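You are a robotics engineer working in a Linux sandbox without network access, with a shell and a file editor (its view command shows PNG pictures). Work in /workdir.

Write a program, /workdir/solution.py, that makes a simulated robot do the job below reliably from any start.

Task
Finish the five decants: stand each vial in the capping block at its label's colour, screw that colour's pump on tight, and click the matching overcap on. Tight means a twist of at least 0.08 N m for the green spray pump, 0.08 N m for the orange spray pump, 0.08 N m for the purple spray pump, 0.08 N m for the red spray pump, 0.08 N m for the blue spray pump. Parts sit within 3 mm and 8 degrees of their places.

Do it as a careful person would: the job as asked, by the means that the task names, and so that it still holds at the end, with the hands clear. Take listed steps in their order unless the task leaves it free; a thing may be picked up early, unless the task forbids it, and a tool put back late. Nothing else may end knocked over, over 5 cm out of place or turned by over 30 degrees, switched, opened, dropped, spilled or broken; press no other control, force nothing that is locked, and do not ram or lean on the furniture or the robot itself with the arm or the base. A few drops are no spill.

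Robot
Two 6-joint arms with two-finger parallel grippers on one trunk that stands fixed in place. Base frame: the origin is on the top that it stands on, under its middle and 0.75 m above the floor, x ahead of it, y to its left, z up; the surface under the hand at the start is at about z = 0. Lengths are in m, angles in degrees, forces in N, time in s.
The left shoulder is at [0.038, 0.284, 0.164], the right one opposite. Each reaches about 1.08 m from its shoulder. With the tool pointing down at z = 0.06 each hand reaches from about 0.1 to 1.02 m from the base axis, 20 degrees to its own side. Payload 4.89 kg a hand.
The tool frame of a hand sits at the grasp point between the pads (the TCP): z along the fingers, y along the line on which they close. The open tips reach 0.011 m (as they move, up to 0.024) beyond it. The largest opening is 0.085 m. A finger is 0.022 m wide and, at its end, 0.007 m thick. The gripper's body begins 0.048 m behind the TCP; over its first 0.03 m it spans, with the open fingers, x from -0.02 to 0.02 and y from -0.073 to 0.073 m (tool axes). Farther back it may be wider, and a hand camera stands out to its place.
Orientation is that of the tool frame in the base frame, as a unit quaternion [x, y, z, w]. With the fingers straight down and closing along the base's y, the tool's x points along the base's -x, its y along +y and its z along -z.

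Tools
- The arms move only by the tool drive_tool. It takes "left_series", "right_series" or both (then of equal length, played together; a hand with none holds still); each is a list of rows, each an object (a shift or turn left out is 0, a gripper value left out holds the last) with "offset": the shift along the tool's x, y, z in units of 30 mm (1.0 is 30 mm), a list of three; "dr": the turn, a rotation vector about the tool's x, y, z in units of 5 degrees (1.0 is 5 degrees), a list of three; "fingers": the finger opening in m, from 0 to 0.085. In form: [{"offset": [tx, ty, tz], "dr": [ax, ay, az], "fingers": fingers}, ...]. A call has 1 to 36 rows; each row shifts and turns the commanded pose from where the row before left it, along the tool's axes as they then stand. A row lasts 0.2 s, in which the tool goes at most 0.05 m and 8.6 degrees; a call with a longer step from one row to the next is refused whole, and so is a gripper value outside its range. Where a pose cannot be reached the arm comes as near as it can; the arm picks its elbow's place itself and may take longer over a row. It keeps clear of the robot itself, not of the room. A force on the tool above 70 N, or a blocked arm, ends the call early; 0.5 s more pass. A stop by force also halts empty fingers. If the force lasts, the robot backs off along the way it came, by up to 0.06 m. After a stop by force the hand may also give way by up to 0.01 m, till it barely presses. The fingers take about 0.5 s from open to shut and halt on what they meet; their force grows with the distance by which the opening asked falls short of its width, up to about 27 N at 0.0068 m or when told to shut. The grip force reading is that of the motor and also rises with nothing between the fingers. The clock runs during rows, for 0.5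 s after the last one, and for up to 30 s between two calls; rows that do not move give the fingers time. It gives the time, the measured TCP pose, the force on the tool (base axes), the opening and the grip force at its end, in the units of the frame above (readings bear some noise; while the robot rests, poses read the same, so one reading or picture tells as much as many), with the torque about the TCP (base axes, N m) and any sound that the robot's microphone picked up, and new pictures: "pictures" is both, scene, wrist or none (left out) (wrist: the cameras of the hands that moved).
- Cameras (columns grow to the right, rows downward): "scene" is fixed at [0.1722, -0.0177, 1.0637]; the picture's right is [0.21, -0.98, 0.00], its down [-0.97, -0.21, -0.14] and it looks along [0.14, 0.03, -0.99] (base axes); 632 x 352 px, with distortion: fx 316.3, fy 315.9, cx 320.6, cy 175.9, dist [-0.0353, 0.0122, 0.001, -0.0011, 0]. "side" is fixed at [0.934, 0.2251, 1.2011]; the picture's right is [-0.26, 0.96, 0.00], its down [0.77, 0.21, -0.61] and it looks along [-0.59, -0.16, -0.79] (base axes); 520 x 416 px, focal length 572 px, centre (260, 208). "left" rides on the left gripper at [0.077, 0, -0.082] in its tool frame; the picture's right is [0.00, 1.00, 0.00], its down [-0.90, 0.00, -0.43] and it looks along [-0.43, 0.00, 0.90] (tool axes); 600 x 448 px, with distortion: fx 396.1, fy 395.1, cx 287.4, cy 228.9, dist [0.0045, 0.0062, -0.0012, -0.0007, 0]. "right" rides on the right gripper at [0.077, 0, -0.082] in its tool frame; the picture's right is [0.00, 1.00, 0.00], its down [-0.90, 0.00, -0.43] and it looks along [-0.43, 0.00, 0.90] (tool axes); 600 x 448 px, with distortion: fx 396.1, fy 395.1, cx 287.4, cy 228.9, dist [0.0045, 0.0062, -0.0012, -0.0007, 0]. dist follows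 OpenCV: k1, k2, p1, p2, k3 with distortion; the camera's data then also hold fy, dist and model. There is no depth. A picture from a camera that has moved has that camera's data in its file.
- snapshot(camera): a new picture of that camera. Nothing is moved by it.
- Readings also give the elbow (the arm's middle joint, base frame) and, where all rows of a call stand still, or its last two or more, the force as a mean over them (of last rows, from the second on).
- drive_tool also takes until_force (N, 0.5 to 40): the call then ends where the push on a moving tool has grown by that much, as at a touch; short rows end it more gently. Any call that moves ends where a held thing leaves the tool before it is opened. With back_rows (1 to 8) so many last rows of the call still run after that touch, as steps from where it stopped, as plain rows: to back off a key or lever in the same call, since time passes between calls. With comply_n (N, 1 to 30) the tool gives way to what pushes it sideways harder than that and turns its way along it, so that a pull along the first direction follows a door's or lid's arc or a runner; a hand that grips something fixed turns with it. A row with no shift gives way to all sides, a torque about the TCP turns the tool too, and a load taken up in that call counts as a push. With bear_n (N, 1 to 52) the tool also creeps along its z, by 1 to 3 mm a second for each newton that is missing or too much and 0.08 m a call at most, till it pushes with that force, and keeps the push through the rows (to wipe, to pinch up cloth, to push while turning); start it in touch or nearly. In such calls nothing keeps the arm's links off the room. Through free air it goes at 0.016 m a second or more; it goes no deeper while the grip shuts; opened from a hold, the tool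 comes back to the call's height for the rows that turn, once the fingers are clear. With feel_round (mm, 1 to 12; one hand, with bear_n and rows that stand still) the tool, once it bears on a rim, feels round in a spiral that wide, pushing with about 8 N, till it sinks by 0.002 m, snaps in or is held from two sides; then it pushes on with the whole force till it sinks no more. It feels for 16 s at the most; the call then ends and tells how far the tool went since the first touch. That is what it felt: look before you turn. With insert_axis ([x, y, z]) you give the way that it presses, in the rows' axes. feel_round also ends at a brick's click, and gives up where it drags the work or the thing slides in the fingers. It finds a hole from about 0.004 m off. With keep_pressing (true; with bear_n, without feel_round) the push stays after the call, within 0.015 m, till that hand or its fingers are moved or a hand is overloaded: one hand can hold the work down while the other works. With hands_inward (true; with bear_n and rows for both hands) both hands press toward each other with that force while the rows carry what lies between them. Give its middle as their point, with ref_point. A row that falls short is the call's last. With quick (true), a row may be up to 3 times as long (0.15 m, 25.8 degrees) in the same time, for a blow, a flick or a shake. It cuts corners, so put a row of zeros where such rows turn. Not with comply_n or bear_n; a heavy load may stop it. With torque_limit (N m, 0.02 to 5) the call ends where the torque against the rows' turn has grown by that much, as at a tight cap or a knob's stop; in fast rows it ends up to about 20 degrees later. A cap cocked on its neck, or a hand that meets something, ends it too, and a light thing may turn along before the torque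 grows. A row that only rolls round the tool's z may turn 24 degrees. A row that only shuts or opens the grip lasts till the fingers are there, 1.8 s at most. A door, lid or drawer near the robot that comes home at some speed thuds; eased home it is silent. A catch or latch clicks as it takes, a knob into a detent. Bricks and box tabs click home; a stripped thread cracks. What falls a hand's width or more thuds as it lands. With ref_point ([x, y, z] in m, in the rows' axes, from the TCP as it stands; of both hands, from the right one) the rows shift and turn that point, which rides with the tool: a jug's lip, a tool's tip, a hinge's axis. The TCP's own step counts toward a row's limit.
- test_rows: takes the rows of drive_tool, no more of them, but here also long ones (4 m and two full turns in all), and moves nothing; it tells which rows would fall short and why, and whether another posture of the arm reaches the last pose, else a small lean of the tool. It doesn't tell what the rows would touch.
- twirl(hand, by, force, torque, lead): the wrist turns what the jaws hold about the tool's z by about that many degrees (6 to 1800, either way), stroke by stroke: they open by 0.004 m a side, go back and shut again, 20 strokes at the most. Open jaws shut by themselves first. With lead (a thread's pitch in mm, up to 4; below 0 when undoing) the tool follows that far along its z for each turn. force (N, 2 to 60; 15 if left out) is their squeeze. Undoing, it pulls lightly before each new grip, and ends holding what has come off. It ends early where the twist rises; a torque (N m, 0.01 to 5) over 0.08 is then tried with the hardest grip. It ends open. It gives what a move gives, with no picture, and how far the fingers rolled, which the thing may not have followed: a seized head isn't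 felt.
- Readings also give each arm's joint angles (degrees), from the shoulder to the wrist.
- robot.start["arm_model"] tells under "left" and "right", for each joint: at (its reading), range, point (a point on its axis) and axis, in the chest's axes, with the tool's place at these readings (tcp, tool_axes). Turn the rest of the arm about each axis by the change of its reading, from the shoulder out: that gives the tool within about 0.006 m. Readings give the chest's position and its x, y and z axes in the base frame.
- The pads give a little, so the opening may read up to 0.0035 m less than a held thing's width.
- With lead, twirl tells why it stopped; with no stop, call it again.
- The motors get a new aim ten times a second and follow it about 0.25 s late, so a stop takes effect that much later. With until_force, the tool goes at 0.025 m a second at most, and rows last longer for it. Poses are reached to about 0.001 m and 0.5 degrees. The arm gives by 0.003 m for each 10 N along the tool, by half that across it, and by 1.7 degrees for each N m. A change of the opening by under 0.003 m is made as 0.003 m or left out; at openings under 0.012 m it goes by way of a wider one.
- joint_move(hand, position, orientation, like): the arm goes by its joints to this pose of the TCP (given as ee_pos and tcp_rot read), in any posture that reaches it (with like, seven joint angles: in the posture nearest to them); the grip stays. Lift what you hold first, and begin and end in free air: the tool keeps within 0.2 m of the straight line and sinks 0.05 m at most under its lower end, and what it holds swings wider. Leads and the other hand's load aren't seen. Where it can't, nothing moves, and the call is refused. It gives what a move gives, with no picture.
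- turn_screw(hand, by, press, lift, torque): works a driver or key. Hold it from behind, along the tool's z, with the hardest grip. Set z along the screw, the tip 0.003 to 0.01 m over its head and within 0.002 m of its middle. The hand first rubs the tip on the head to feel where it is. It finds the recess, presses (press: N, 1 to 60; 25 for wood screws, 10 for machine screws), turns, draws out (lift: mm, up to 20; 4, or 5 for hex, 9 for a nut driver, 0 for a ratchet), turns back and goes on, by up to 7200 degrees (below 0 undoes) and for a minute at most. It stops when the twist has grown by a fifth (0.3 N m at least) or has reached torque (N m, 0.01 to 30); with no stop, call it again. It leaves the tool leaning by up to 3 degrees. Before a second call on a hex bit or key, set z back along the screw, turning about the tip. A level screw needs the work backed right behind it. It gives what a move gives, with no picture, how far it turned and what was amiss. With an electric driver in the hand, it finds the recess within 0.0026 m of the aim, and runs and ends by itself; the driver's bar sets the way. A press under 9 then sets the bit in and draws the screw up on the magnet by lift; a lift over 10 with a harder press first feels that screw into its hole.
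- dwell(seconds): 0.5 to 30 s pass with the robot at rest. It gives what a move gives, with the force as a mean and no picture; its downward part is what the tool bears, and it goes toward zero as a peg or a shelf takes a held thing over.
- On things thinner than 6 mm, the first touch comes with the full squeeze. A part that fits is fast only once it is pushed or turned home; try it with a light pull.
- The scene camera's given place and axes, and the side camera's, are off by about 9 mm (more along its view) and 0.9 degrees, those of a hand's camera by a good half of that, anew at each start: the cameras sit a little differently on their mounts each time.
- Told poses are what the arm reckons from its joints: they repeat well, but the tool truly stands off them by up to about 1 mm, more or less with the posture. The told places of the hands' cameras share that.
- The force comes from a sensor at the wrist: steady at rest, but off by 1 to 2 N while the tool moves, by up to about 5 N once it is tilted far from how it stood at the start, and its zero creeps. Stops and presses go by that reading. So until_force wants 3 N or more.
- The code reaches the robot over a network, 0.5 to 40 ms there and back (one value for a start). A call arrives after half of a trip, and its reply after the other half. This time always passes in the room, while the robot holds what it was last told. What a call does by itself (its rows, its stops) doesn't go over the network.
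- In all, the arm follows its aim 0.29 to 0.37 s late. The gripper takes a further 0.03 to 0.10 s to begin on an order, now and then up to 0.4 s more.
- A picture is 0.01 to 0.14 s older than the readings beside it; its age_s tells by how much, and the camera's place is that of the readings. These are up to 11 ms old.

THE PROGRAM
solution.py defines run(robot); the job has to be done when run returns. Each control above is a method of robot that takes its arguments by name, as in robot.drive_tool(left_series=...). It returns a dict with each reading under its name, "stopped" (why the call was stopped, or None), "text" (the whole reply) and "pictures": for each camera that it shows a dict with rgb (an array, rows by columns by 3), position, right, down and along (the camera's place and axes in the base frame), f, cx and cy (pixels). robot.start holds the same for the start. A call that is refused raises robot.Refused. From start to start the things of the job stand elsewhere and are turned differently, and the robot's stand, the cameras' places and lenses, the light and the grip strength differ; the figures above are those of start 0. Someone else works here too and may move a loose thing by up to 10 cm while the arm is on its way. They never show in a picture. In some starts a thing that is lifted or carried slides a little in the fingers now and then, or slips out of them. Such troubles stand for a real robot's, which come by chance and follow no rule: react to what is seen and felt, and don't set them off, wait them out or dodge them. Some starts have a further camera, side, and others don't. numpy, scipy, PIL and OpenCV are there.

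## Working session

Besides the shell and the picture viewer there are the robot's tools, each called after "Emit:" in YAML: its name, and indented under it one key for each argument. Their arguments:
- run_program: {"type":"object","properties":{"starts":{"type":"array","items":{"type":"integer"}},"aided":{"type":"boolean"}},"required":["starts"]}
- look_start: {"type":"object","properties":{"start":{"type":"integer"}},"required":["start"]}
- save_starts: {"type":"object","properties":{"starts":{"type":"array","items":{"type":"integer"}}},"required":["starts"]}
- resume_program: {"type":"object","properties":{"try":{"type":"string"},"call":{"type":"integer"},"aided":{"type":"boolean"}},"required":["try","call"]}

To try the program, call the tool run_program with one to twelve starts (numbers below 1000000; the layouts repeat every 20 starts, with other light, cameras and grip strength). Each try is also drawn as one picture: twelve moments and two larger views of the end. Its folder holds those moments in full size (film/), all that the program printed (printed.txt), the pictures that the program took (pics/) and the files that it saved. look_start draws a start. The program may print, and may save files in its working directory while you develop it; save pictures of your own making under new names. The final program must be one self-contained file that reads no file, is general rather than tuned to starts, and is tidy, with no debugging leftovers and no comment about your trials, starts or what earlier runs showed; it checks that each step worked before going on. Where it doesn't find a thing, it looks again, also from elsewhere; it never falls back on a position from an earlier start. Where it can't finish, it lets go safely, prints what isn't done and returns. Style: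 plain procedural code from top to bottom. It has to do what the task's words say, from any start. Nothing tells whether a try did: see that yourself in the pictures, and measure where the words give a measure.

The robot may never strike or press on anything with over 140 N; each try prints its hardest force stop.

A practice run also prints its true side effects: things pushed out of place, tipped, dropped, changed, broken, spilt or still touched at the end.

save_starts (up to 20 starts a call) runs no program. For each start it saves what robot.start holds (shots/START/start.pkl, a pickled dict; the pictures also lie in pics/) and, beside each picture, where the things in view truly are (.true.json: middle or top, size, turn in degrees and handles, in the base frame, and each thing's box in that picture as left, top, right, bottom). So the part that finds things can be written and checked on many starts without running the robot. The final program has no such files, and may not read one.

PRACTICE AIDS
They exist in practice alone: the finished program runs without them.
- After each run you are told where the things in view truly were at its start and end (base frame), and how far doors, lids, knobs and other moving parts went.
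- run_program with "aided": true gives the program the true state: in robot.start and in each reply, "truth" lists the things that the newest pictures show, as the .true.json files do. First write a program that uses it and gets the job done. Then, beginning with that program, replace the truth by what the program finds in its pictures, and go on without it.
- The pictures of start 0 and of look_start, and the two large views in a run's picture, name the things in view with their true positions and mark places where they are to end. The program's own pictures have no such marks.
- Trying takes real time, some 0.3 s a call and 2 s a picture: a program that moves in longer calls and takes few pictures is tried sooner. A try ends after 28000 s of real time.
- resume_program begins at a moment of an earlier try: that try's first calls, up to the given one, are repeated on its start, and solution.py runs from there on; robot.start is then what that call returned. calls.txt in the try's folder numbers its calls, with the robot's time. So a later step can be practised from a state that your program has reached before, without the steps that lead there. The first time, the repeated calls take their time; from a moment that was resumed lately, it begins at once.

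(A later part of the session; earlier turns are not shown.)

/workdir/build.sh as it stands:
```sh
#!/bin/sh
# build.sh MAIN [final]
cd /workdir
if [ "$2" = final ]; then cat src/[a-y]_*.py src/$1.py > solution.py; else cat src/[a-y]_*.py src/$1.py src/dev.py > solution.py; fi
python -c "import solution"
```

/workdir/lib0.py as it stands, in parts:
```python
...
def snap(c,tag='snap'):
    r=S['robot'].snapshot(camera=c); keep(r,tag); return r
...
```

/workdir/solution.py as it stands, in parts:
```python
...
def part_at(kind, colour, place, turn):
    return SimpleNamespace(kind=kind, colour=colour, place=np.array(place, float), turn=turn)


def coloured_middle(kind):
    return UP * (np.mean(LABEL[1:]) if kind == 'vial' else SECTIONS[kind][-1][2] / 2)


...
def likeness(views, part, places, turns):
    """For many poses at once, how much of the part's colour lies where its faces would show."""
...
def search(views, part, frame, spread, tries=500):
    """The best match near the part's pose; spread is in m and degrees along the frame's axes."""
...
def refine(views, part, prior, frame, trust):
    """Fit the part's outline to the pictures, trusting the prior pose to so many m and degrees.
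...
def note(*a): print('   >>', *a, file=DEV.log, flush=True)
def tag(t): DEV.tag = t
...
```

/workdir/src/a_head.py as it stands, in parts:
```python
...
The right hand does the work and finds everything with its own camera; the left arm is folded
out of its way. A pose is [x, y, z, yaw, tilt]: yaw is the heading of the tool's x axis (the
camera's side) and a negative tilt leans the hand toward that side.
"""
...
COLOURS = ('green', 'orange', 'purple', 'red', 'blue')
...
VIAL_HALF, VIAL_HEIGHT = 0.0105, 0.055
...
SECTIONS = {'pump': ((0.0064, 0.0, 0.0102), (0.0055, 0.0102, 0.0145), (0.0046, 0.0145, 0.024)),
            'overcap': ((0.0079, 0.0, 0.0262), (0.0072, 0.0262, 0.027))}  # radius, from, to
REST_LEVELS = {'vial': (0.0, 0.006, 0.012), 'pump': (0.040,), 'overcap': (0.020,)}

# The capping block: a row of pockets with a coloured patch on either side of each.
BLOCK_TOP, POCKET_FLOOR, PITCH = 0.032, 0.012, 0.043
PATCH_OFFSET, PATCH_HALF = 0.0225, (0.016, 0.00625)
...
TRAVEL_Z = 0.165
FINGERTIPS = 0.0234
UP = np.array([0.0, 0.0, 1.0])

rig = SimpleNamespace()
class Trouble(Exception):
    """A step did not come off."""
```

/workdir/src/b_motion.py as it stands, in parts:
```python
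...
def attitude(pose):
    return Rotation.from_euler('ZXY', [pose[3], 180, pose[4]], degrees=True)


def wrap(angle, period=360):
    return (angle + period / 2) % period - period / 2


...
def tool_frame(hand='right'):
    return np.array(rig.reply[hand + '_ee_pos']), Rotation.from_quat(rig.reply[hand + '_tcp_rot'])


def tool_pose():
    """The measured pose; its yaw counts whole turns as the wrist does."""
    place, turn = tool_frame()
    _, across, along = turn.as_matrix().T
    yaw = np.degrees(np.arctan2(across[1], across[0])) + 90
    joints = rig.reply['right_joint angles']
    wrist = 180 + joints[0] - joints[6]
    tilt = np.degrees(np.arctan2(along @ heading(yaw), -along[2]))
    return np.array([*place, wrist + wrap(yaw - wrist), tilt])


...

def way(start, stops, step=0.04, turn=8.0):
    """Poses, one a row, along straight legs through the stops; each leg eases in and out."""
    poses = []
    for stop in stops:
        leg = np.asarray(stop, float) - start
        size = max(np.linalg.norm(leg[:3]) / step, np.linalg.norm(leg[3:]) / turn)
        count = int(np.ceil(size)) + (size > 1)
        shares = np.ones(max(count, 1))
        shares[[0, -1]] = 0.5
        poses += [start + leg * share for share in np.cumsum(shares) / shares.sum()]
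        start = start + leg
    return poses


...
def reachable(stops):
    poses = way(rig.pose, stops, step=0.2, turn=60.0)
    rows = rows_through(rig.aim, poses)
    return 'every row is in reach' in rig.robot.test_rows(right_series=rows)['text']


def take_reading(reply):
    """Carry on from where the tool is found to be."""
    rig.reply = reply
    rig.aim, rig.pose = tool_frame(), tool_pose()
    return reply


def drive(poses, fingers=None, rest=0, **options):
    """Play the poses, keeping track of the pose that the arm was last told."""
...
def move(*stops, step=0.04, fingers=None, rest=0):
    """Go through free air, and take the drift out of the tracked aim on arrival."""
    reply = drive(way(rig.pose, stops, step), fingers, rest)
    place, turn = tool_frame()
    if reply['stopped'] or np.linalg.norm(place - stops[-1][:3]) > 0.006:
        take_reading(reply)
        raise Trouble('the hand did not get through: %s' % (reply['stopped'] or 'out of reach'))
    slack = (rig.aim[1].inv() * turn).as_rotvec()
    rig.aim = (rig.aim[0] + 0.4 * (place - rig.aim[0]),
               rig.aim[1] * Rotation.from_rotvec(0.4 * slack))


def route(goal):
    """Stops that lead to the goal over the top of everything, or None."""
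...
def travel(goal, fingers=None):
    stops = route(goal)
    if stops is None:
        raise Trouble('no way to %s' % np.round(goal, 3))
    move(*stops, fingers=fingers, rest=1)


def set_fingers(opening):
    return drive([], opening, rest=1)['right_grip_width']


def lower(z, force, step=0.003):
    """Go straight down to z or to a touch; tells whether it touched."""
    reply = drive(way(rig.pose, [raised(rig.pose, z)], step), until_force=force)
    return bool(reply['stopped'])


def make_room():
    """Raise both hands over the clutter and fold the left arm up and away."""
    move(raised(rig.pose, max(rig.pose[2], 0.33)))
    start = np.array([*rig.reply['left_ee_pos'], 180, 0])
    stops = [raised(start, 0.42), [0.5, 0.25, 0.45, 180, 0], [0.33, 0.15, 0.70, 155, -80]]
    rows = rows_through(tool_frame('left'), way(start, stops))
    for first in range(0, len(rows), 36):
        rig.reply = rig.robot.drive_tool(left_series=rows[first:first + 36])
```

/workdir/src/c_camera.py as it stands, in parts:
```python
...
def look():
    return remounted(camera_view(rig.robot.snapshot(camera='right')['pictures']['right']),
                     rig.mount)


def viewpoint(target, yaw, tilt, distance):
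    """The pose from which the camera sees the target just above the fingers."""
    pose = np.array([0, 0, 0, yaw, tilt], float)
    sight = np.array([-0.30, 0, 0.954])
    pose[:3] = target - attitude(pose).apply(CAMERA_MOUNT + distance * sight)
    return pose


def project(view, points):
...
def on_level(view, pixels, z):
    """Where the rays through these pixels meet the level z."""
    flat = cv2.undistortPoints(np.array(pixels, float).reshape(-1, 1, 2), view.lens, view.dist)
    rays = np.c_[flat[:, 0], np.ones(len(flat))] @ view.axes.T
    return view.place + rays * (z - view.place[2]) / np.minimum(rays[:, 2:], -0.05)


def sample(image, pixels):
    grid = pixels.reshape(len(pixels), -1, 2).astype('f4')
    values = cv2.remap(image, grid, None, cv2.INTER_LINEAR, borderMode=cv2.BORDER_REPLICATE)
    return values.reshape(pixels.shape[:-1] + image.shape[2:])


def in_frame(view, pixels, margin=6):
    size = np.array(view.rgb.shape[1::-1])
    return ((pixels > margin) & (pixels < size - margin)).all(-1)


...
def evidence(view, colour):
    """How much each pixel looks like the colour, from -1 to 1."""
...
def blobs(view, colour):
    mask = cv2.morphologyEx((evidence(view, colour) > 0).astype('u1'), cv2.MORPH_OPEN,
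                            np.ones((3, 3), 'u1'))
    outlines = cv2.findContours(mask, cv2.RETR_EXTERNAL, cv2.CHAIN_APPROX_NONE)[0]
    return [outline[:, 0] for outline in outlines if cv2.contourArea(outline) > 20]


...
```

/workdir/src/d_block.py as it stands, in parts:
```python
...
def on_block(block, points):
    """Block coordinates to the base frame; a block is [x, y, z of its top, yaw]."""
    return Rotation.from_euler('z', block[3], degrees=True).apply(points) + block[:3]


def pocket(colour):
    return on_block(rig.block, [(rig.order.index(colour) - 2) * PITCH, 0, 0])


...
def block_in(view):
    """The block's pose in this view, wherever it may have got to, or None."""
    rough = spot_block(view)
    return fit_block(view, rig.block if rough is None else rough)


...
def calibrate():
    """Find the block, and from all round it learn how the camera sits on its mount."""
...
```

```bash
cd /workdir && python - <<'E'
import re
p='src/b_motion.py'; s=open(p).read()
s=s.replace("""    return Rotation.from_euler('ZXY', [pose[3], 180, pose[4]], degrees=True)
""","""    return Rotation.from_euler('ZYX', [pose[3], -pose[4], 180 + pose[5]], degrees=True)


def upright(yaw):
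    return Rotation.from_euler('z', yaw, degrees=True)
""")
a=s.index("def tool_pose():"); b=s.index("def way(")
s=s[:a]+'''def pose_of(place, turn, yaw):
    """The pose of a tool frame, its yaw counted as near to the given one as it can be."""
    spin, pitch, roll = turn.as_euler('ZYX', degrees=True)
    return np.array([*place, yaw + wrap(spin - yaw), -pitch, wrap(roll - 180)])


def tool_pose():
    """The measured pose; its yaw counts whole turns as the wrist does."""
    joints = rig.reply['right_joint angles']
    return pose_of(*tool_frame(), 180 + joints[0] - joints[6])


def raised(pose, z):
    return np.array([*pose[:2], z, *pose[3:]])


def shifted(pose, shift):
    return np.array([*pose[:3] + shift, *pose[3:]])


'''+s[b:]
s=s.replace("""    rig.aim = (rig.aim[0] + 0.4 * (place - rig.aim[0]),
               rig.aim[1] * Rotation.from_rotvec(0.4 * slack))""","""    rig.aim = (rig.aim[0] + 0.2 * (place - rig.aim[0]),
               rig.aim[1] * Rotation.from_rotvec(0.2 * slack))""")
s=s.replace("180, 0])\n    stops = [raised(start, 0.42), [0.5, 0.25, 0.45, 180, 0], [0.33, 0.15, 0.70, 155, -80]]","180, 0, 0])\n    stops = [raised(start, 0.42), [0.5, 0.25, 0.45, 180, 0, 0], [0.33, 0.15, 0.70, 155, -80, 0]]")
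a=s.index("def lower("); b=s.index("def make_room")
s=s[:a]+'''def creep(goal, force, step=0.004):
    """Go straight to the goal or to a touch; tells whether it touched."""
    reply = drive(way(rig.pose, [goal], step), until_force=force)
    if reply['stopped'] and 'left the tool' in reply['stopped']:
        raise Trouble('it slipped out of the fingers')
    return bool(reply['stopped'])


'''+s[b:]
open(p,'w').write(s)
p='src/c_camera.py'; s=open(p).read()
s=s.replace("pose = np.array([0, 0, 0, yaw, tilt], float)","pose = np.array([0, 0, 0, yaw, tilt, 0], float)")
open(p,'w').write(s)
p='src/d_block.py'; s=open(p).read()
s=s.replace("Rotation.from_euler('z', block[3], degrees=True)","upright(block[3])")
open(p,'w').write(s)
p='src/a_head.py'; s=open(p).read()
s=s.replace("""out of its way. A pose is [x, y, z, yaw, tilt]: yaw is the heading of the tool's x axis (the
camera's side) and a negative tilt leans the hand toward that side.""","""out of its way. A pose is [x, y, z, yaw, tilt, roll]: yaw is the heading of the tool's x axis (the
camera's side) and a negative tilt leans the hand toward that side.""")
s=s.replace("""
# The capping block: a row""","""RADIUS = {'vial': 0.013, 'pump': 0.0064, 'overcap': 0.0079}
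# How each is taken: height of the pinch on it, tilt of the hand and opening of the fingers.
GRASPS = {'vial': (0.0385, -15, 0.034), 'pump': (0.0142, 0, 0.025), 'overcap': (0.020, 0, 0.027)}
# The level at which each sits in its decant, and how far above a seat it is clear of it.
SEAT_LEVEL = {'vial': 0.012, 'pump': 0.0617, 'overcap': 0.060}
ENTRY = {'vial': 0.028, 'pump': 0.044, 'overcap': 0.032}
TIGHT, WELL_TIGHT = 0.08, 0.135

# The capping block: a row""")
s=s.replace("FINGERTIPS = 0.0234\n","""FINGERTIPS, PINCH = 0.0234, 0.012
# The low outer corners of the camera and of the gripper's body, in the tool frame.
HAND_CORNERS = np.array([[0.102, 0.025, -0.057], [0.102, -0.025, -0.057]]
                        + [[x, y, -0.06] for x in (-0.02, 0.02) for y in (-0.07, 0.07)])
""")
open(p,'w').write(s)
E
cat > src/f_find.py <<'E'


# ---------------------------------------------------------------- finding the parts

def lean(part):
    return np.degrees(np.arccos(np.clip(part.turn.apply(UP)[2], -1, 1)))


def middle_of(part):
    return part.place + part.turn.apply(coloured_middle(part.kind))


def in_block(point):
    """Whether the point lies in the body of the block."""
    local = upright(-rig.block[3]).apply(point - rig.block[:3])
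    return abs(local[0]) < 0.115 and abs(local[1]) < 0.037 and local[2] < 0.003


def borne_out(views, part):
    """Whether both the part's colour and its outline show where it is taken to be."""
    seeing = [view for view in views if in_frame(view, project(view, middle_of(part)), 15)]
    if len(seeing) < min(2, len(views)):
        return False
    part.colouring = likeness(seeing, part, part.place[None], Rotation.concatenate([part.turn]))[0]
    return part.colouring > 0.25 and part.support > 0.5


def sightings(views, colour):
    """Points on which the views best agree that something small there has the colour."""
    haze = [cv2.GaussianBlur(evidence(view, colour), (0, 0), 4) for view in views]
    spots = []
    for view in views:
        for rim in blobs(view, colour):
            if 0.005 < np.ptp(on_level(view, rim, 0.04), axis=0).max() < 0.06:
                ray = np.concatenate([on_level(view, rim.mean(0), z)
                                      for z in np.arange(0.004, 0.08, 0.002)])
                votes = sum(sample(image, project(other, ray))
                            for other, image in zip(views, haze) if other is not view)
                spots.append((votes.max(), ray[votes.argmax()]))
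    kept = []
    for _, spot in sorted(spots, key=lambda vote: -vote[0]):
        if not in_block(spot) and all(np.linalg.norm(spot - other) > 0.012 for other in kept):
            kept.append(spot)
    return kept[:5]


def standing_near(views, kind, colour, spot):
    """The part upright near the spot, on a level where it can rest, or None."""
    level = upright(0)
    guess = part_at(kind, colour, spot - coloured_middle(kind), level)
    found = search(views, guess, level, np.array([0.014, 0.014, 0.014, 0, 0, 45 * (kind == 'vial')]))
    found = refine(views, found, found, level, np.array([0.003, 0.003, 0.003, 0.3, 0.3, 10]))
    rest = min(REST_LEVELS[kind], key=lambda z: abs(z - found.place[2]))
    if abs(rest - found.place[2]) > 0.004:
        return None
    prior = part_at(kind, colour, [*found.place[:2], rest], found.turn)
    return refine(views, prior, prior, level, np.array([0.003, 0.003, 0.0001, 0.2, 0.2, 10]))


def leaning_near(views, kind, colour, spot):
    """The part near the spot, however it leans."""
    level = upright(0)
    guess = part_at(kind, colour, spot - coloured_middle(kind), level)
    found = search(views, guess, level, np.array([0.014, 0.014, 0.014, 45, 45, 45 * (kind == 'vial')]),
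                   tries=3000)
    found = search(views, found, level, np.array([0.003, 0.003, 0.003, 12, 12, 12]))
    return refine(views, found, found, level, np.array([0.003, 0.003, 0.003, 10, 10, 10]))


def identify(views, kind, colour, fits):
    """The part as the views best bear it out, or None."""
    found = [fit(views, kind, colour, spot) for spot in sightings(views, colour) for fit in fits]
    for part in found:
        if part:
            note('cand', kind, colour, np.round(part.place * 1e3, 1), 'lean %.0f' % lean(part), 's %.2f' % part.support, borne_out(views, part), 'L %.2f' % getattr(part, 'colouring', -9))
    found = [part for part in found if part and borne_out(views, part)]
    return max(found, key=lambda part: part.support - 0.1 * (lean(part) > 4), default=None)


def look_round(target, tilt, distance):
    """Views of the target from several sides."""
    yaws = (180, 225, 270, 315) if rig.pose[3] < 250 else (315, 270, 225, 180)
    views = []
    for yaw in yaws:
        stops = route(viewpoint(np.array([*target[:2], 0.04]), yaw, tilt, distance))
        if stops:
            move(*stops, fingers=0.085, rest=1)
            tag('survey')
            views.append(look())
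    return views


def survey(kinds, colours):
    """Look along the desk on either side of the block until these parts are known."""
    side = 1 if 'vial' in kinds else -1
    for offset in (0.23, 0.13, 0.33, 0.0, -0.15, -0.3):
        missing = [(kind, colour) for kind in kinds for colour in colours
                   if (kind, colour) not in rig.loose]
        if not missing:
            return
        views = look_round([0.255, rig.block[1] + side * offset], *SURVEY_SIGHT[kinds[0]])
        for kind, colour in missing * (len(views) > 1):
            part = identify(views, kind, colour, [standing_near])
            if part:
                rig.loose[kind, colour] = part


def find_again(kind, colour, near):
    """Find a part that is no longer as it was: close to where it was last, then anywhere."""
    rig.loose.pop((kind, colour), None)
    views = look_round(near, SURVEY_SIGHT[kind][0], 0.23)
    part = len(views) > 1 and identify(views, kind, colour, [standing_near, leaning_near])
    if part:
        rig.loose[kind, colour] = part
    survey([kind], [colour])
E
sed -i "s/^TIGHT, WELL_TIGHT.*/&\nSURVEY_SIGHT = {'vial': (-32, 0.27), 'pump': (-8, 0.27), 'overcap': (-8, 0.27)}  # tilt, distance/" src/a_head.py
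cat > src/g_hand.py <<'E'


# ---------------------------------------------------------------- picking and placing

def in_tool(part):
    """A grip: the part's pose in the tool frame."""
    place, turn = tool_frame()
    return part_at(part.kind, part.colour, turn.inv().apply(part.place - place), turn.inv() * part.turn)


def in_hand(grip):
    place, turn = tool_frame()
    return part_at(grip.kind, grip.colour, place + turn.apply(grip.place), turn * grip.turn)


def usual_grip(kind, colour):
    height, tilt, _ = GRASPS[kind]
    turn = attitude([0, 0, 0, 0, tilt, 0]).inv()
    return part_at(kind, colour, UP * PINCH - turn.apply(UP * height), turn)


def holding(grip, part):
    """The pose of the tool when, with this grip, it holds the part just so."""
    turn = part.turn * grip.turn.inv()
    return pose_of(part.place - turn.apply(grip.place), turn, 250)


def spins(part):
    """The part in all the ways that it can be turned about its axis and be the same."""
    return [part_at(part.kind, part.colour, part.place, part.turn * upright(angle))
            for angle in range(0, 360, 90 if part.kind == 'vial' else 15)]


def seated(kind, colour):
    """The part as it should sit in its decant."""
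    return part_at(kind, colour, [*pocket(colour)[:2], SEAT_LEVEL[kind]], upright(rig.block[3]))


def neighbours(part):
    placed = [seated(kind, colour) for kind, colour in rig.placed if colour != part.colour]
    return placed + [other for name, other in rig.loose.items() if name != (part.kind, part.colour)]


def overhang(pose):
    """How far the hand stands out beyond the job's own things, where anything may be."""
    corners = pose[:3] + attitude(pose).apply(HAND_CORNERS)
    x, y, z = corners.T
    return (max(x.max() - rig.bounds[0], 0) + max(rig.bounds[1] - y.min(), y.max() - rig.bounds[2], 0)
            + 3 * max(0.08 - z.min(), 0))


def awkwardness(pose, part):
    """A measure, in m, of how near the hand would come to other things; the less the better."""
    reach = GRASPS[part.kind][2] / 2 + 0.016
    gap = 0.006
    for other in neighbours(part):
        if abs(middle_of(other)[2] - middle_of(part)[2]) < 0.022:
            x, y, _ = abs(attitude(pose).inv().apply(middle_of(other) - pose[:3]))
            gap = min(gap, np.hypot(max(x - 0.011, 0), max(y - reach, 0)) - RADIUS[other.kind])
    return overhang(pose) - 3 * gap + abs(pose[3] - 235) * 5e-5


def ways_to_hold(grip, part):
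    """The part's spins that the hand can reach with this grip, the roomiest first."""
    for spin in sorted(spins(part), key=lambda spin: awkwardness(holding(grip, spin), part)):
        pose = holding(grip, spin)
        clear = shifted(pose, spin.turn.apply(UP) * 0.05)
        stops = route(clear)
        if stops and reachable(stops + [pose]):
            yield spin


def fit_standing(view, part, spread):
    """The part from one view, taken to rest on the level where it was; None if it is not there."""
    frame = upright(rig.pose[3])
    square = part.kind == 'vial'
    found = search([view], part, frame, np.array([spread, spread, 0, 0, 0, 10 * square]))
    prior = part_at(part.kind, part.colour, found.place, found.turn)
    found = refine([view], found, prior, frame, np.array([0.003, 0.003, 0.0001, 0.2, 0.2, 2]))
    ok = borne_out([view], found)
    note('standing', part.kind, part.colour, np.round(found.place * 1e3, 1), 'moved', np.round((found.place - part.place) * 1e3, 1), 's %.2f L %.2f' % (found.support, getattr(found, 'colouring', -9)))
    return found if ok else None


def check_grip(view):
    """See how the held part sits now: it may have slid along its length."""
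    if rig.reply['right_grip_width'] < 0.005:
        raise Trouble('it slipped out of the fingers')
    prior, frame = in_hand(rig.grip), upright(rig.pose[3])
    found = search([view], prior, frame, np.array([0.0005, 0.0005, 0.018, 0, 2, 0]))
    found = refine([view], found, prior, frame, np.array([0.0002, 0.0003, 0.01, 0.3, 1, 0.3]))
    ok = borne_out([view], found)
    note('grip', np.round(frame.inv().apply(found.place - prior.place) * 1e3, 1), np.round(frame.inv().apply((found.turn * prior.turn.inv()).as_rotvec(degrees=True)), 1), 's %.2f L %.2f' % (found.support, getattr(found, 'colouring', -9)), 'z %.1f' % (found.place[2] * 1e3))
    if ok and np.linalg.norm(middle_of(found) - middle_of(prior)) > 0.001:
        rig.grip = in_tool(found)


def pick(kind, colour):
    """Take the part from where it is known to be and draw it clear."""
    grip, opening = usual_grip(kind, colour), GRASPS[kind][2]
    part = next(ways_to_hold(grip, rig.loose[kind, colour]), None)
    if part is None:
        raise Trouble('it is out of reach')
    axis = part.turn.apply(UP)
    travel(shifted(holding(grip, part), axis * 0.05), fingers=opening)
    tag('hover %s %s' % (kind, colour))
    part = fit_standing(look(), part, 0.008)
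    if part is None:
        raise Trouble('it is no longer where it was')
    move(shifted(holding(grip, part), axis * 0.05))
    if creep(holding(grip, part), 5, 0.005):
        raise Trouble('the fingers met something on the way down')
    rig.loose[kind, colour] = part
    if abs(set_fingers(0.0) - 2 * min(RADIUS[kind], VIAL_HALF)) > 0.004:
        raise Trouble('the fingers did not close on it')
    tag('held %s %s' % (kind, colour))
    held = fit_standing(look(), part, 0.002)
    rig.grip = in_tool(held or part)
    note('grasp', np.round((rig.grip.place - grip.place) * 1e3, 1))
    move(shifted(rig.pose, axis * ENTRY[kind]), step=0.01)


def track_block(view):
    """Keep up with the block, should it have been moved."""
    block = block_in(view)
    for yaw in (180, 270):
        if block is None:
            travel(viewpoint(np.array([0.22, rig.block[1], BLOCK_TOP]), yaw, 0, 0.34))
            block = block_in(look())
    if block is None:
        raise Trouble('the capping block is not to be seen')
    note('block', np.round((block - rig.block) * [1e3, 1e3, 1e3, 1], 2))
    rig.block = block


def come_over(kind, colour):
    """Bring the held part over its place in the block; gives the pose that it is to have there."""
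    for _ in range(3):
        goal = next(ways_to_hold(rig.grip, seated(kind, colour)), None)
        if goal is None:
            raise Trouble('its place is out of reach')
        travel(raised(holding(rig.grip, goal), TRAVEL_Z))
        tag('over %s %s' % (kind, colour))
        view = look()
        check_grip(view)
        track_block(view)
        now = min(spins(seated(kind, colour)), key=lambda spin: (spin.turn * goal.turn.inv()).magnitude())
        if np.linalg.norm(now.place - goal.place) < 0.005 and np.allclose(view.tcp, tool_frame()[0], atol=0.002):
            return now
    raise Trouble('the capping block does not stay put')


def lower_into(goal):
    """Lower the held part into its seat, feeling for the way in; tells whether it got there."""
    kind = goal.kind
    move(shifted(holding(rig.grip, goal), UP * ENTRY[kind]), step=0.02, rest=1)
    line = holding(rig.grip, goal)
    note('aim error', np.round((tool_frame()[0] - line[:3])[:2] * 1e3, 1))
    for feels_left in (2, 1, 0):
        touched = creep(raised(line, holding(rig.grip, goal)[2] - 0.004), 3.5)
        tag('down %s %s' % (kind, goal.colour))
        check_grip(look())
        height = in_hand(rig.grip).place[2] - goal.place[2]
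        note('height %.1f' % (height * 1e3), touched)
        if height < SEAT_TOLERANCE[kind] and (touched or kind == 'overcap'):
            return True
        if touched and feels_left:
            drive([], rest=2, bear_n=5, feel_round=3,
                  insert_axis=tool_frame()[1].inv().apply(-UP).tolist())
            line = rig.pose
            move(shifted(line, UP * 0.002))
    return False


def let_go():
    """Open a little and draw the hand up and away from the part."""
    set_fingers(min(GRASPS[rig.grip.kind][2], rig.reply['right_grip_width'] + 0.010))
    rig.grip = None
    move(shifted(rig.pose, UP * 0.025), step=0.015)
    move(raised(rig.pose, max(rig.pose[2], 0.14)), rest=1)


def sits_in_place(kind, colour):
    """Whether the part shows in its decant, seen from where the hand is."""
    tag('after %s %s' % (kind, colour))
    view, goal, frame = look(), seated(kind, colour), upright(rig.pose[3])
    block = block_in(view)
    if block is not None:
        note('block', np.round((block - rig.block) * [1e3, 1e3, 1e3, 1], 2))
        rig.block, goal = block, seated(kind, colour)
    prior = part_at(kind, colour, goal.place + UP * SEAT_TOLERANCE[kind] * 0.3, goal.turn)
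    found = search([view], prior, frame, np.array([0.001, 0.001, SEAT_TOLERANCE[kind], 3, 3, 0]))
    found = refine([view], found, prior, frame, np.array([0.0005, 0.0005, 0.01, 2, 2, 1]))
    ok = borne_out([view], found)
    note('sits', np.round(frame.inv().apply(found.place - goal.place) * 1e3, 1), 'lean %.1f' % lean(found), 's %.2f L %.2f' % (found.support, getattr(found, 'colouring', -9)))
    return ok


def place(kind, colour):
    """Seat the held part in its decant and let go of it."""
    for _ in range(4):
        if lower_into(come_over(kind, colour)):
            return let_go()
        move(shifted(rig.pose, UP * ENTRY[kind]), step=0.01)
    raise Trouble('it does not go in')


def put_back():
    """Return the held part to where it was taken from."""
    home = rig.loose[rig.grip.kind, rig.grip.colour]
    travel(raised(holding(rig.grip, home), TRAVEL_Z))
    check_grip(look())
    lower_into(home)
    let_go()


def back_off():
    """After a step that went wrong, get the hand empty and up into free air."""
    take_reading(rig.reply)
    if rig.grip and rig.reply['right_grip_width'] > 0.005:
        return put_back()
    if 0.005 < rig.reply['right_grip_width'] < 0.024:
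        set_fingers(rig.reply['right_grip_width'] + 0.010)
    rig.grip = None
    move(raised(rig.pose, max(rig.pose[2], TRAVEL_Z)), step=0.02)


def bring(kind, colour):
    """Fetch a part and seat it in its decant, finding it anew whenever it is lost."""
    for _ in range(5):
        if (kind, colour) not in rig.loose:
            raise Trouble('the %s is not to be found' % kind)
        try:
            pick(kind, colour)
            place(kind, colour)
            if not sits_in_place(kind, colour):
                raise Trouble('it does not show in its place')
            del rig.loose[kind, colour]
            rig.placed.append((kind, colour))
            return
        except Trouble as trouble:
            print('%s %s: %s; trying again' % (colour, kind, trouble))
            note('TROUBLE', trouble)
            back_off()
            find_again(kind, colour, rig.pose[:3])
    raise Trouble('the %s could not be put in place' % kind)
E
sed -i "s/^ENTRY = .*/&\nSEAT_TOLERANCE = {'vial': 0.004, 'pump': 0.003, 'overcap': 0.013}/" src/a_head.py
cat > src/h_cap.py <<'E'


# ---------------------------------------------------------------- screwing and clicking

def over_axis(colour, z, yaw):
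    return np.array([*pocket(colour)[:2], z, yaw, 0, 0])


def room_to_turn(colour, z, sweeps):
    """The yaws between which the hand can turn over the pocket with the most room."""
    for sweep in sweeps:
        def cost(middle):
            return abs(middle - 235) * 5e-5 + max(overhang(over_axis(colour, z, middle + share * sweep))
                                                  for share in np.linspace(-0.5, 0.5, 7))
        for middle in sorted(range(130, 380, 20), key=cost):
            first, last = (over_axis(colour, z, middle + side * sweep / 2) for side in (1, -1))
            stops = route(raised(first, 0.14))
            if stops and reachable(stops + [first, last]):
                return first[3], last[3]
    raise Trouble('the hand has no room over the pocket')


def settle_over(colour, yaw, fingers):
    """Come over the pocket with the hand upright, by a fresh look at the block."""
    for _ in range(3):
        goal = over_axis(colour, 0.14, yaw)
        if np.linalg.norm(rig.pose[:2] - goal[:2]) < 0.01:
            move(goal, fingers=fingers, rest=1)
        else:
            travel(goal, fingers=fingers)
        tag('settle ' + colour)
        track_block(look())
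        if np.linalg.norm(rig.pose[:2] - pocket(colour)[:2]) < 0.004:
            return move(over_axis(colour, 0.12, yaw))
    raise Trouble('the capping block does not stay put')


def twist():
    return rig.reply['right_wrist_torque'][2]


def screw_on(colour):
    """Turn the pump clockwise, stroke by stroke, until the wrist feels it tight."""
    z = SEAT_LEVEL['pump'] + GRASPS['pump'][0] + PINCH - 0.0005
    first, last = room_to_turn(colour, z, (126, 90, 50))
    settle_over(colour, first, GRASPS['pump'][2])
    if creep(over_axis(colour, z, first), 5, 0.005):
        raise Trouble('the fingers met something beside the pump')
    turned, snug, best = 0, False, 0
    while turned < 900 and best < WELL_TIGHT:
        move(over_axis(colour, z, first), rest=2)
        zero = twist()
        if abs(set_fingers(0.0) - 2 * RADIUS['pump']) > 0.003:
            raise Trouble('the fingers did not close on the pump')
        while rig.pose[3] > last + 3 and best < WELL_TIGHT:
            goal = over_axis(colour, z - 0.0015, max(rig.pose[3] - 4, last) if snug else last)
            stopped = drive(way(rig.pose, [goal], turn=6.0), rest=2, torque_limit=0.2 if snug else 0.05)['stopped']
            best = max(best, twist() - zero)
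            snug = snug or twist() - zero > 0.04
            note('turned %.0f twist %.2f' % (turned + first - rig.pose[3], twist() - zero), stopped)
        turned += first - rig.pose[3]
        set_fingers(0.021)
    move(raised(rig.pose, 0.14), step=0.02)
    if best < TIGHT + 0.02:
        raise Trouble('the pump does not come tight')


def click_on(colour):
    """Press the overcap home with the shut fingers until it is heard to snap."""
    home = SEAT_LEVEL['overcap'] + SECTIONS['overcap'][-1][2] + FINGERTIPS
    yaw = rig.pose[3]
    for force in (25, 32, 40):
        move(over_axis(colour, 0.14, yaw))
        set_fingers(0.0)
        move(over_axis(colour, home + 0.015, yaw))
        creep(raised(rig.pose, home - 0.004), 3, 0.003)
        heard = rig.reply['text']
        creep(raised(rig.pose, home - 0.016), force, 0.001)
        heard += rig.reply['text']
        move(raised(rig.pose, 0.14), step=0.02)
        if 'snap' in heard:
            return
    raise Trouble('the overcap does not click on')
E
cat > src/z_main.py <<'E'


# ---------------------------------------------------------------- the job

def take_stock():
    """Find all the parts, and note how far the job's own things reach."""
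    survey(['pump', 'overcap'], COLOURS)
    survey(['vial'], COLOURS)
    spots = np.array([part.place for part in rig.loose.values()] + [pocket(colour) for colour in COLOURS])
    rig.bounds = spots[:, 0].max() + 0.04, spots[:, 1].min() - 0.02, spots[:, 1].max() + 0.02


def run(robot):
    rig.robot, rig.loose, rig.placed, rig.grip = robot, {}, [], None
    take_reading(robot.start)
    undone = {}
    try:
        make_room()
        calibrate()
        note('mount', np.round(rig.mount[:3] * 1e3, 2), np.round(np.degrees(rig.mount[3:]), 2), np.round(rig.block, 4), rig.order)
        take_stock()
        for kind, fasten in (('vial', None), ('pump', screw_on), ('overcap', click_on)):
            for colour in COLOURS:
                if colour in undone:
                    continue
                try:
                    note('=====', kind, colour)
                    bring(kind, colour)
                    if fasten:
                        fasten(colour)
                except Trouble as trouble:
                    undone[colour] = trouble
                    note('FAILED', trouble)
                    back_off()
        travel(viewpoint(rig.block[:3], 230, -10, 0.3), fingers=0.085)
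        tag('end'); look()
    except (Trouble, robot.Refused) as trouble:
        print('Stopped with the job not done:', trouble)
        note('STOPPED', trouble)
    for colour, trouble in undone.items():
        print('Not done: the %s decant: %s' % (colour, trouble))
E
./build.sh z_main && python -m pyflakes solution.py 2>/dev/null | head
```

```text
(no output)
```

Emit:
run_program:
  starts: [6,14]
  aided: true

```text
start 6: the program ran to its end; ended at 407 s after 384 calls; force stops 0; side effects: fresh cedar is still touched; picture: runs/018_start6/film.png
truly, at the start (base frame, m): capping block middle [0.204, 0.115, 0.016], turned 66.0 degrees; citrus decant vial middle [0.281, 0.393, 0.034], turned -100.0 degrees; amber decant vial middle [0.219, 0.322, 0.034], turned -100.0 degrees; violet decant vial middle [0.262, 0.287, 0.034], turned -100.0 degrees; cedar decant vial middle [0.271, 0.34, 0.034], turned -100.0 degrees; marine decant vial middle [0.229, 0.375, 0.034], turned -100.0 degrees; green spray pump middle [0.284, -0.11, 0.036], turned -90.0 degrees; green overcap middle [0.235, -0.147, 0.034], turned -90.0 degrees; orange spray pump middle [0.285, -0.184, 0.036], turned -90.0 degrees; orange overcap middle [0.234, -0.036, 0.034], turned -90.0 degrees; purple spray pump middle [0.284, -0.036, 0.036], turned -90.0 degrees; purple overcap middle [0.235, -0.184, 0.034], turned -90.0 degrees; red spray pump middle [0.285, -0.147, 0.036], turned -90.0 degrees; red overcap middle [0.234, -0.073, 0.034], turned -90.0 degrees; blue spray pump middle [0.284, -0.073, 0.036], turned -90.0 degrees; blue overcap middle [0.234, -0.11, 0.034], turned -90.0 degrees
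truly, at the end (base frame, m): capping block middle [0.204, 0.116, 0.016], turned 66.0 degrees; citrus decant vial middle [0.169, 0.037, 0.04], turned -114.0 degrees; amber decant vial middle [0.186, 0.077, 0.04], turned -114.0 degrees; violet decant vial middle [0.204, 0.115, 0.04], turned -24.0 degrees; cedar decant vial middle [0.223, 0.155, 0.06], turned -24.0 degrees; marine decant vial middle [0.229, 0.375, 0.034], turned -100.0 degrees; green spray pump middle [0.284, -0.11, 0.036], turned -90.0 degrees; green overcap middle [0.235, -0.147, 0.034], turned -90.0 degrees; orange spray pump middle [0.285, -0.184, 0.036], turned -90.0 degrees; orange overcap middle [0.234, -0.036, 0.034], turned -90.0 degrees; purple spray pump middle [0.284, -0.036, 0.036], turned -90.0 degrees; purple overcap middle [0.235, -0.184, 0.034], turned -90.0 degrees; red spray pump middle [0.285, -0.147, 0.036], turned -90.0 degrees; red overcap middle [0.234, -0.073, 0.034], turned -90.0 degrees; blue spray pump middle [0.284, -0.073, 0.036], turned -90.0 degrees; blue overcap middle [0.234, -0.11, 0.034], turned -90.0 degrees
orange vial: it does not show in its place; trying again
red vial: it does not show in its place; trying again
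red vial: it does not show in its place; trying again
red vial: it does not show in its place; trying again
red vial: it does not show in its place; trying again
red vial: the hand did not get through: out of reach; trying again
Stopped with the job not done: the hand did not get through: out of reach
Not done: the orange decant: the vial is not to be found
Not done: the red decant: the hand did not get through: out of reach

start 14: the program ran to its end; ended at 923 s after 841 calls; force stops 0; side effects: none; picture: runs/018_start14/film.png
truly, at the start (base frame, m): capping block middle [0.185, 0.183, 0.016], turned -67.0 degrees; citrus decant vial middle [0.291, 0.464, 0.034], turned -97.0 degrees; amber decant vial middle [0.234, 0.39, 0.034], turned -97.0 degrees; violet decant vial middle [0.278, 0.357, 0.034], turned -97.0 degrees; cedar decant vial middle [0.285, 0.411, 0.034], turned -97.0 degrees; marine decant vial middle [0.24, 0.443, 0.034], turned -97.0 degrees; green spray pump middle [0.294, -0.04, 0.036], turned -85.0 degrees; green overcap middle [0.248, -0.082, 0.034], turned -85.0 degrees; orange spray pump middle [0.301, -0.114, 0.036], turned -85.0 degrees; orange overcap middle [0.238, 0.029, 0.034], turned -85.0 degrees; purple spray pump middle [0.287, 0.033, 0.036], turned -85.0 degrees; purple overcap middle [0.251, -0.119, 0.034], turned -85.0 degrees; red spray pump middle [0.298, -0.077, 0.036], turned -85.0 degrees; red overcap middle [0.241, -0.008, 0.034], turned -85.0 degrees; blue spray pump middle [0.291, -0.004, 0.036], turned -85.0 degrees; blue overcap middle [0.245, -0.045, 0.034], turned -85.0 degrees
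truly, at the end (base frame, m): capping block middle [0.186, 0.18, 0.016], turned -67.0 degrees; citrus decant vial middle [0.153, 0.259, 0.04], turned -70.0 degrees; amber decant vial middle [0.169, 0.22, 0.04], turned -67.0 degrees; violet decant vial middle [0.186, 0.179, 0.04], turned -70.0 degrees; cedar decant vial middle [0.203, 0.141, 0.04], turned 23.0 degrees; marine decant vial middle [0.219, 0.1, 0.04], turned -160.0 degrees; green spray pump middle [0.153, 0.259, 0.056], turned -1.0 degrees; green overcap middle [0.153, 0.259, 0.073], turned 11.0 degrees; orange spray pump middle [0.301, -0.114, 0.036], turned -85.0 degrees; orange overcap middle [0.238, 0.029, 0.034], turned -85.0 degrees; purple spray pump middle [0.186, 0.179, 0.056], turned -2.0 degrees; purple overcap middle [0.251, -0.119, 0.034], turned -85.0 degrees; red spray pump middle [0.298, -0.077, 0.036], turned -85.0 degrees; red overcap middle [0.241, -0.008, 0.034], turned -85.0 degrees; blue spray pump middle [0.219, 0.1, 0.056], turned -56.0 degrees; blue overcap middle [0.219, 0.1, 0.073], turned -81.0 degrees
orange vial: it does not show in its place; trying again
red vial: it does not show in its place; trying again
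Not done: the orange decant: the vial is not to be found
Not done: the red decant: the vial is not to be found
Not done: the purple decant: the pump does not come tight
```

```bash
cd /workdir && grep -E ">>|until_force|feel" runs/018_start6/log.txt | grep -v "cand" | cut -c1-150 | sed -n 1,110p
```

```text
   >> mount [ 0.36  4.54 -0.  ] [ 0.05 -0.46  0.16] [2.04700e-01 1.16000e-01 3.20000e-02 6.55768e+01] ['green', 'orange', 'purple', 'red', 'blue']
   >> ===== vial green
   >> standing vial green [281.5 394.1   6.3] moved [ 0.5  0.  -0. ] s 0.71 L 0.93
#69 89s drive {'until_force': 5} [281.1,390.9,56.8] yaw=259.2 z=[3.1,14.5] F=[-0.3,0.0,0.6] Tz=-0.01 w=34.0  
   >> standing vial green [281.8 393.9   6.3] moved [ 0.3 -0.2 -0. ] s 0.75 L 0.91
   >> grasp [0.1 0.3 0.5]
   >> grip [-0.1  0.1  0.8] [-0.1  1.2  0. ] s 0.79 L 0.97 z 114.9
   >> block [-0.05  0.11  0.06  0.07]
   >> aim error [ 0.6 -0.3]
#79 100s drive {'until_force': 3.5} [169.0,36.0,62.7] yaw=245.3 z=[5.9,12.1] F=[-0.1,0.1,1.0] Tz=0.01 w=21.2 stopped in row 9 (right hand): the force 
   >> grip [ 0.  -0.1  0.5] [ 0.   0.7 -0. ] s 0.75 L 0.97 z 13.3
   >> height 0.8 True
   >> block [ 0.18 -0.04 -0.23 -0.09]
   >> sits [ 0.1  0.  -1.1] lean 2.0 s 0.89 L 0.86
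   >> ===== vial orange
   >> standing vial orange [219.3 322.5   6.1] moved [-0.2 -0.4 -0. ] s 0.96 L 0.72
#91 112s drive {'until_force': 5} [218.0,318.9,56.9] yaw=260.1 z=[2.1,14.8] F=[-0.4,0.4,0.3] Tz=0.0 w=34.4  
   >> standing vial orange [218.5 323.1   6.1] moved [-0.8  0.6 -0. ] s 0.82 L 0.70
   >> grasp [-0.7 -0.1  1.2]
   >> grip [-0.1  0.   1.4] [-0.1  1.8 -0. ] s 0.86 L 0.71 z 115.0
   >> block [ 0.01 -0.26  0.31  0.01]
   >> aim error [-0.9 -0.4]
#101 122s drive {'until_force': 3.5} [185.6,74.6,63.6] yaw=245.1 z=[5.2,12.1] F=[-0.3,0.0,1.7] Tz=0.01 w=20.9 stopped in row 9 (right hand): the force
   >> grip [-0.  -0.1 -0. ] [ 0.   0.1 -0. ] s 0.79 L -0.04 z 13.9
   >> height 1.9 True
   >> block [-0.22  0.55 -0.03  0.  ]
   >> sits [-0.  -0.4  2.1] lean 1.5 s 0.68 L -0.80
   >> TROUBLE it does not show in its place
   >> FAILED the vial is not to be found
   >> ===== vial purple
   >> standing vial purple [262.3 287.4   6.5] moved [ 0.2 -0.3 -0. ] s 0.68 L 0.97
#207 206s drive {'until_force': 5} [259.3,288.3,55.8] yaw=169.1 z=[14.5,-3.2] F=[-0.9,-0.5,0.1] Tz=0.03 w=34.0  
   >> standing vial purple [262.5 287.7   6.5] moved [ 0.2  0.2 -0. ] s 0.71 L 0.97
   >> grasp [-0.3  0.4 -0.7]
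   >> grip [0.  0.1 1.8] [-0.1  2.   0. ] s 0.71 L 0.97 z 116.7
   >> block [-0.02 -0.64  0.06 -0.01]
   >> aim error [-0.2 -0.1]
#217 218s drive {'until_force': 3.5} [204.1,114.6,62.1] yaw=245.6 z=[5.4,11.9] F=[-0.7,0.1,1.5] Tz=-0.01 w=20.9 stopped in row 9 (right hand): the for
   >> grip [ 0.   0.1 -0.4] [-0.  -0.1  0. ] s 0.68 L 0.87 z 14.1
   >> height 2.5 True
   >> block [-0.02  0.38 -0.14 -0.  ]
   >> sits [ 0.1 -0.  -0.7] lean 1.8 s 0.82 L 0.56
   >> ===== vial red
   >> standing vial red [271.5 340.9   6.4] moved [ 0.   0.1 -0. ] s 0.79 L 0.85
#229 230s drive {'until_force': 5} [268.7,340.8,55.0] yaw=169.6 z=[14.7,-2.9] F=[-0.8,-0.2,0.1] Tz=0.01 w=34.4  
   >> standing vial red [272.2 340.5   6.4] moved [ 0.7 -0.4 -0. ] s 0.93 L 0.82
   >> grasp [-0.6  0.6 -0.7]
   >> grip [-0.1  0.2 -1.1] [-0.1  1.8  0. ] s 0.89 L 0.69 z 114.5
   >> block [ 0.27 -0.2   0.08  0.01]
   >> aim error [-0.6 -0.5]
#239 241s drive {'until_force': 3.5} [221.2,153.1,64.8] yaw=244.5 z=[5.8,11.3] F=[-0.3,-0.1,1.7] Tz=0.0 w=20.9 stopped in row 9 (right hand): the forc
   >> grip [-0.   0.   0.4] [ 0.   0.4 -0. ] s 0.79 L 0.57 z 14.7
   >> height 2.3 True
   >> block [-0.23  0.18 -0.11  0.  ]
   >> sits [-0.6 -0.3 -0.3] lean 1.0 s 0.93 L -0.08
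   >> TROUBLE it does not show in its place
   >> standing vial red [222.  155.2  12.3] moved [-0.5  0.1 -0. ] s 0.93 L 0.46
#264 276s drive {'until_force': 5} [220.6,152.5,62.6] yaw=245.7 z=[6.3,13.5] F=[-0.2,0.1,0.6] Tz=-0.01 w=34.4  
   >> standing vial red [221.7 155.2  12.3] moved [-0.3  0.1 -0. ] s 0.43 L 0.42
   >> grasp [0.4 0.1 0.2]
   >> grip [-0.   0.2  1.1] [-0.1  1.9  0. ] s 0.89 L 0.68 z 116.3
   >> block [ 0.3  -0.13  0.33 -0.01]
   >> aim error [-0.4 -0.5]
#274 285s drive {'until_force': 3.5} [221.9,154.0,63.0] yaw=245.5 z=[5.4,12.0] F=[-0.1,0.2,1.6] Tz=0.01 w=20.9 stopped in row 9 (right hand): the forc
   >> grip [ 0.  -0.2  0.5] [ 0.1  0.4 -0. ] s 0.71 L 0.57 z 14.1
   >> height 1.6 True
   >> block [-0.35  0.25  0.03 -0.  ]
   >> sits [-0.3 -0.3  0.5] lean 0.8 s 0.89 L 0.06
   >> TROUBLE it does not show in its place
   >> standing vial red [222.6 155.5  12. ] moved [ 0.2 -0.1 -0. ] s 0.89 L 0.44
#299 316s drive {'until_force': 5} [221.7,152.8,62.3] yaw=244.6 z=[6.1,13.5] F=[0.0,0.2,0.8] Tz=-0.01 w=34.4  
   >> standing vial red [223.1 157.   12. ] moved [0.5 1.5 0. ] s 0.18 L 0.58
   >> grasp [0.6 0.2 0.1]
   >> grip [-0.   0.   1.3] [-0.  2.  0.] s 0.86 L 0.67 z 115.5
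   >> block [-0.1  -0.23 -0.31  0.01]
   >> aim error [-0.2  0.5]
#309 325s drive {'until_force': 3.5} [221.8,154.0,62.6] yaw=245.2 z=[5.5,12.1] F=[0.0,-0.1,1.5] Tz=0.01 w=20.9 stopped in row 9 (right hand): the forc
   >> grip [-0.   0.   0.9] [0.  0.7 0. ] s 0.75 L 0.56 z 14.4
   >> height 1.5 True
   >> block [0.24 0.35 0.06 0.04]
   >> sits [-0.3 -0.2  0.8] lean 0.3 s 0.86 L 0.01
   >> TROUBLE it does not show in its place
   >> standing vial red [222.  155.1  12.1] moved [-0.2 -0.3 -0. ] s 0.93 L 0.41
#334 357s drive {'until_force': 5} [220.5,152.3,62.5] yaw=244.8 z=[6.5,13.3] F=[0.1,-0.7,0.9] Tz=0.01 w=33.7  
   >> standing vial red [222.2 155.6  12.1] moved [ 0.2  0.5 -0. ] s 0.43 L 0.44
   >> grasp [0.1 0.2 0.5]
   >> grip [-0.1  0.2  1.9] [-0.1  2.3  0. ] s 0.86 L 0.71 z 116.5
   >> block [ 0.05 -0.17  0.22 -0.03]
   >> aim error [-0.4 -0.5]
#344 366s drive {'until_force': 3.5} [221.9,153.7,63.2] yaw=245.8 z=[5.2,11.2] F=[-0.1,-0.2,1.8] Tz=-0.02 w=20.9 stopped in row 9 (right hand): the fo
   >> grip [-0.  -0.1  0.5] [0.1 0.7 0. ] s 0.79 L 0.62 z 15.0
   >> height 2.4 True
   >> block [-0.17  0.08 -0.29  0.03]
   >> sits [-0.2 -0.1 -0.8] lean 0.1 s 0.93 L -0.11
   >> TROUBLE it does not show in its place
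   >> standing vial red [222.3 154.8  12.1] moved [-0.2  0.  -0. ] s 0.86 L 0.40
#369 395s drive {'until_force': 5} [221.5,152.1,61.7] yaw=246.7 z=[6.0,13.6] F=[0.0,-0.1,0.8] Tz=0.01 w=34.0  
   >> standing vial red [224.6 155.4  12.1] moved [2.2 0.6 0. ] s 0.29 L 0.42
   >> grasp [ 0.1  0.3 -0.4]
   >> grip [ -0.    0.7 -12.8] [-0.1  3.4  0. ] s 0.54 L 0.12 z 102.3
   >> block [ 0.24 -0.26  0.13 -0.04]
   >> TROUBLE the hand did not get through: out of reach
   >> FAILED the hand did not get through: out of reach
   >> grip [ -0.    0.7 -12.7] [-0.1  4.   0. ] s 0.68 L 0.17 z 103.1
   >> STOPPED the hand did not get through: out of reach
   >> real time 407 cpu 81
```

```bash
cd /workdir && python off.py 5 1.0 130,60,470,400 18.6:held_vial_orange,over_vial_orange,down_vial_orange,after_vial_orange,after_vial_green 18.14:held_vial_red,over_vial_red,down_vial_red,after_vial_red,after_vial_orange; sed -n '/#369/,$p' runs/018_start6/log.txt | cut -c1-330
```

```text
#369 395s drive {'until_force': 5} [221.5,152.1,61.7] yaw=246.7 z=[6.0,13.6] F=[0.0,-0.1,0.8] Tz=0.01 w=34.0  
#370 396s drive  [221.5,152.0,61.9] yaw=246.7 z=[5.8,13.6] F=[-0.3,-0.1,1.3] Tz=0.01 w=20.9  
#371 pic held vial red
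   >> standing vial red [224.6 155.4  12.1] moved [2.2 0.6 0. ] s 0.29 L 0.42
   >> grasp [ 0.1  0.3 -0.4]
#372 397s drive  [221.4,151.8,90.2] yaw=246.7 z=[6.0,13.6] F=[0.0,0.0,0.0] Tz=-0.03 w=20.9  
#376 399s drive  [222.0,152.5,164.8] yaw=245.7 z=[6.2,13.6] F=[-0.2,-0.2,0.2] Tz=-0.02 w=21.2  
#377 pic over vial red
      T cedar decant vial [223, 156, 127] -24.0 12 rel[1.0, 3.5, -37.8]
   >> grip [ -0.    0.7 -12.8] [-0.1  3.4  0. ] s 0.54 L 0.12 z 102.3
   >> block [ 0.24 -0.26  0.13 -0.04]
#378 401s drive  [221.3,153.3,97.7] yaw=245.8 z=[6.5,14.0] F=[-2.6,0.5,18.2] Tz=0.0 w=21.2  
   >> TROUBLE the hand did not get through: out of reach
#380 403s drive  [222.5,151.6,156.8] yaw=246.5 z=[5.2,13.4] F=[0.0,0.0,0.1] Tz=-0.01 w=21.2  
   >> FAILED the hand did not get through: out of reach
#382 405s drive  [221.6,152.1,165.6] yaw=246.6 z=[6.0,13.4] F=[0.0,0.1,0.0] Tz=-0.01 w=21.2  
#383 pic 
   >> grip [ -0.    0.7 -12.7] [-0.1  4.   0. ] s 0.68 L 0.17 z 103.1
#384 407s drive  [221.2,152.7,97.6] yaw=246.7 z=[6.2,13.7] F=[-2.6,-0.2,18.6] Tz=-0.02 w=21.2  
   >> STOPPED the hand did not get through: out of reach
   >> real time 407 cpu 81
```

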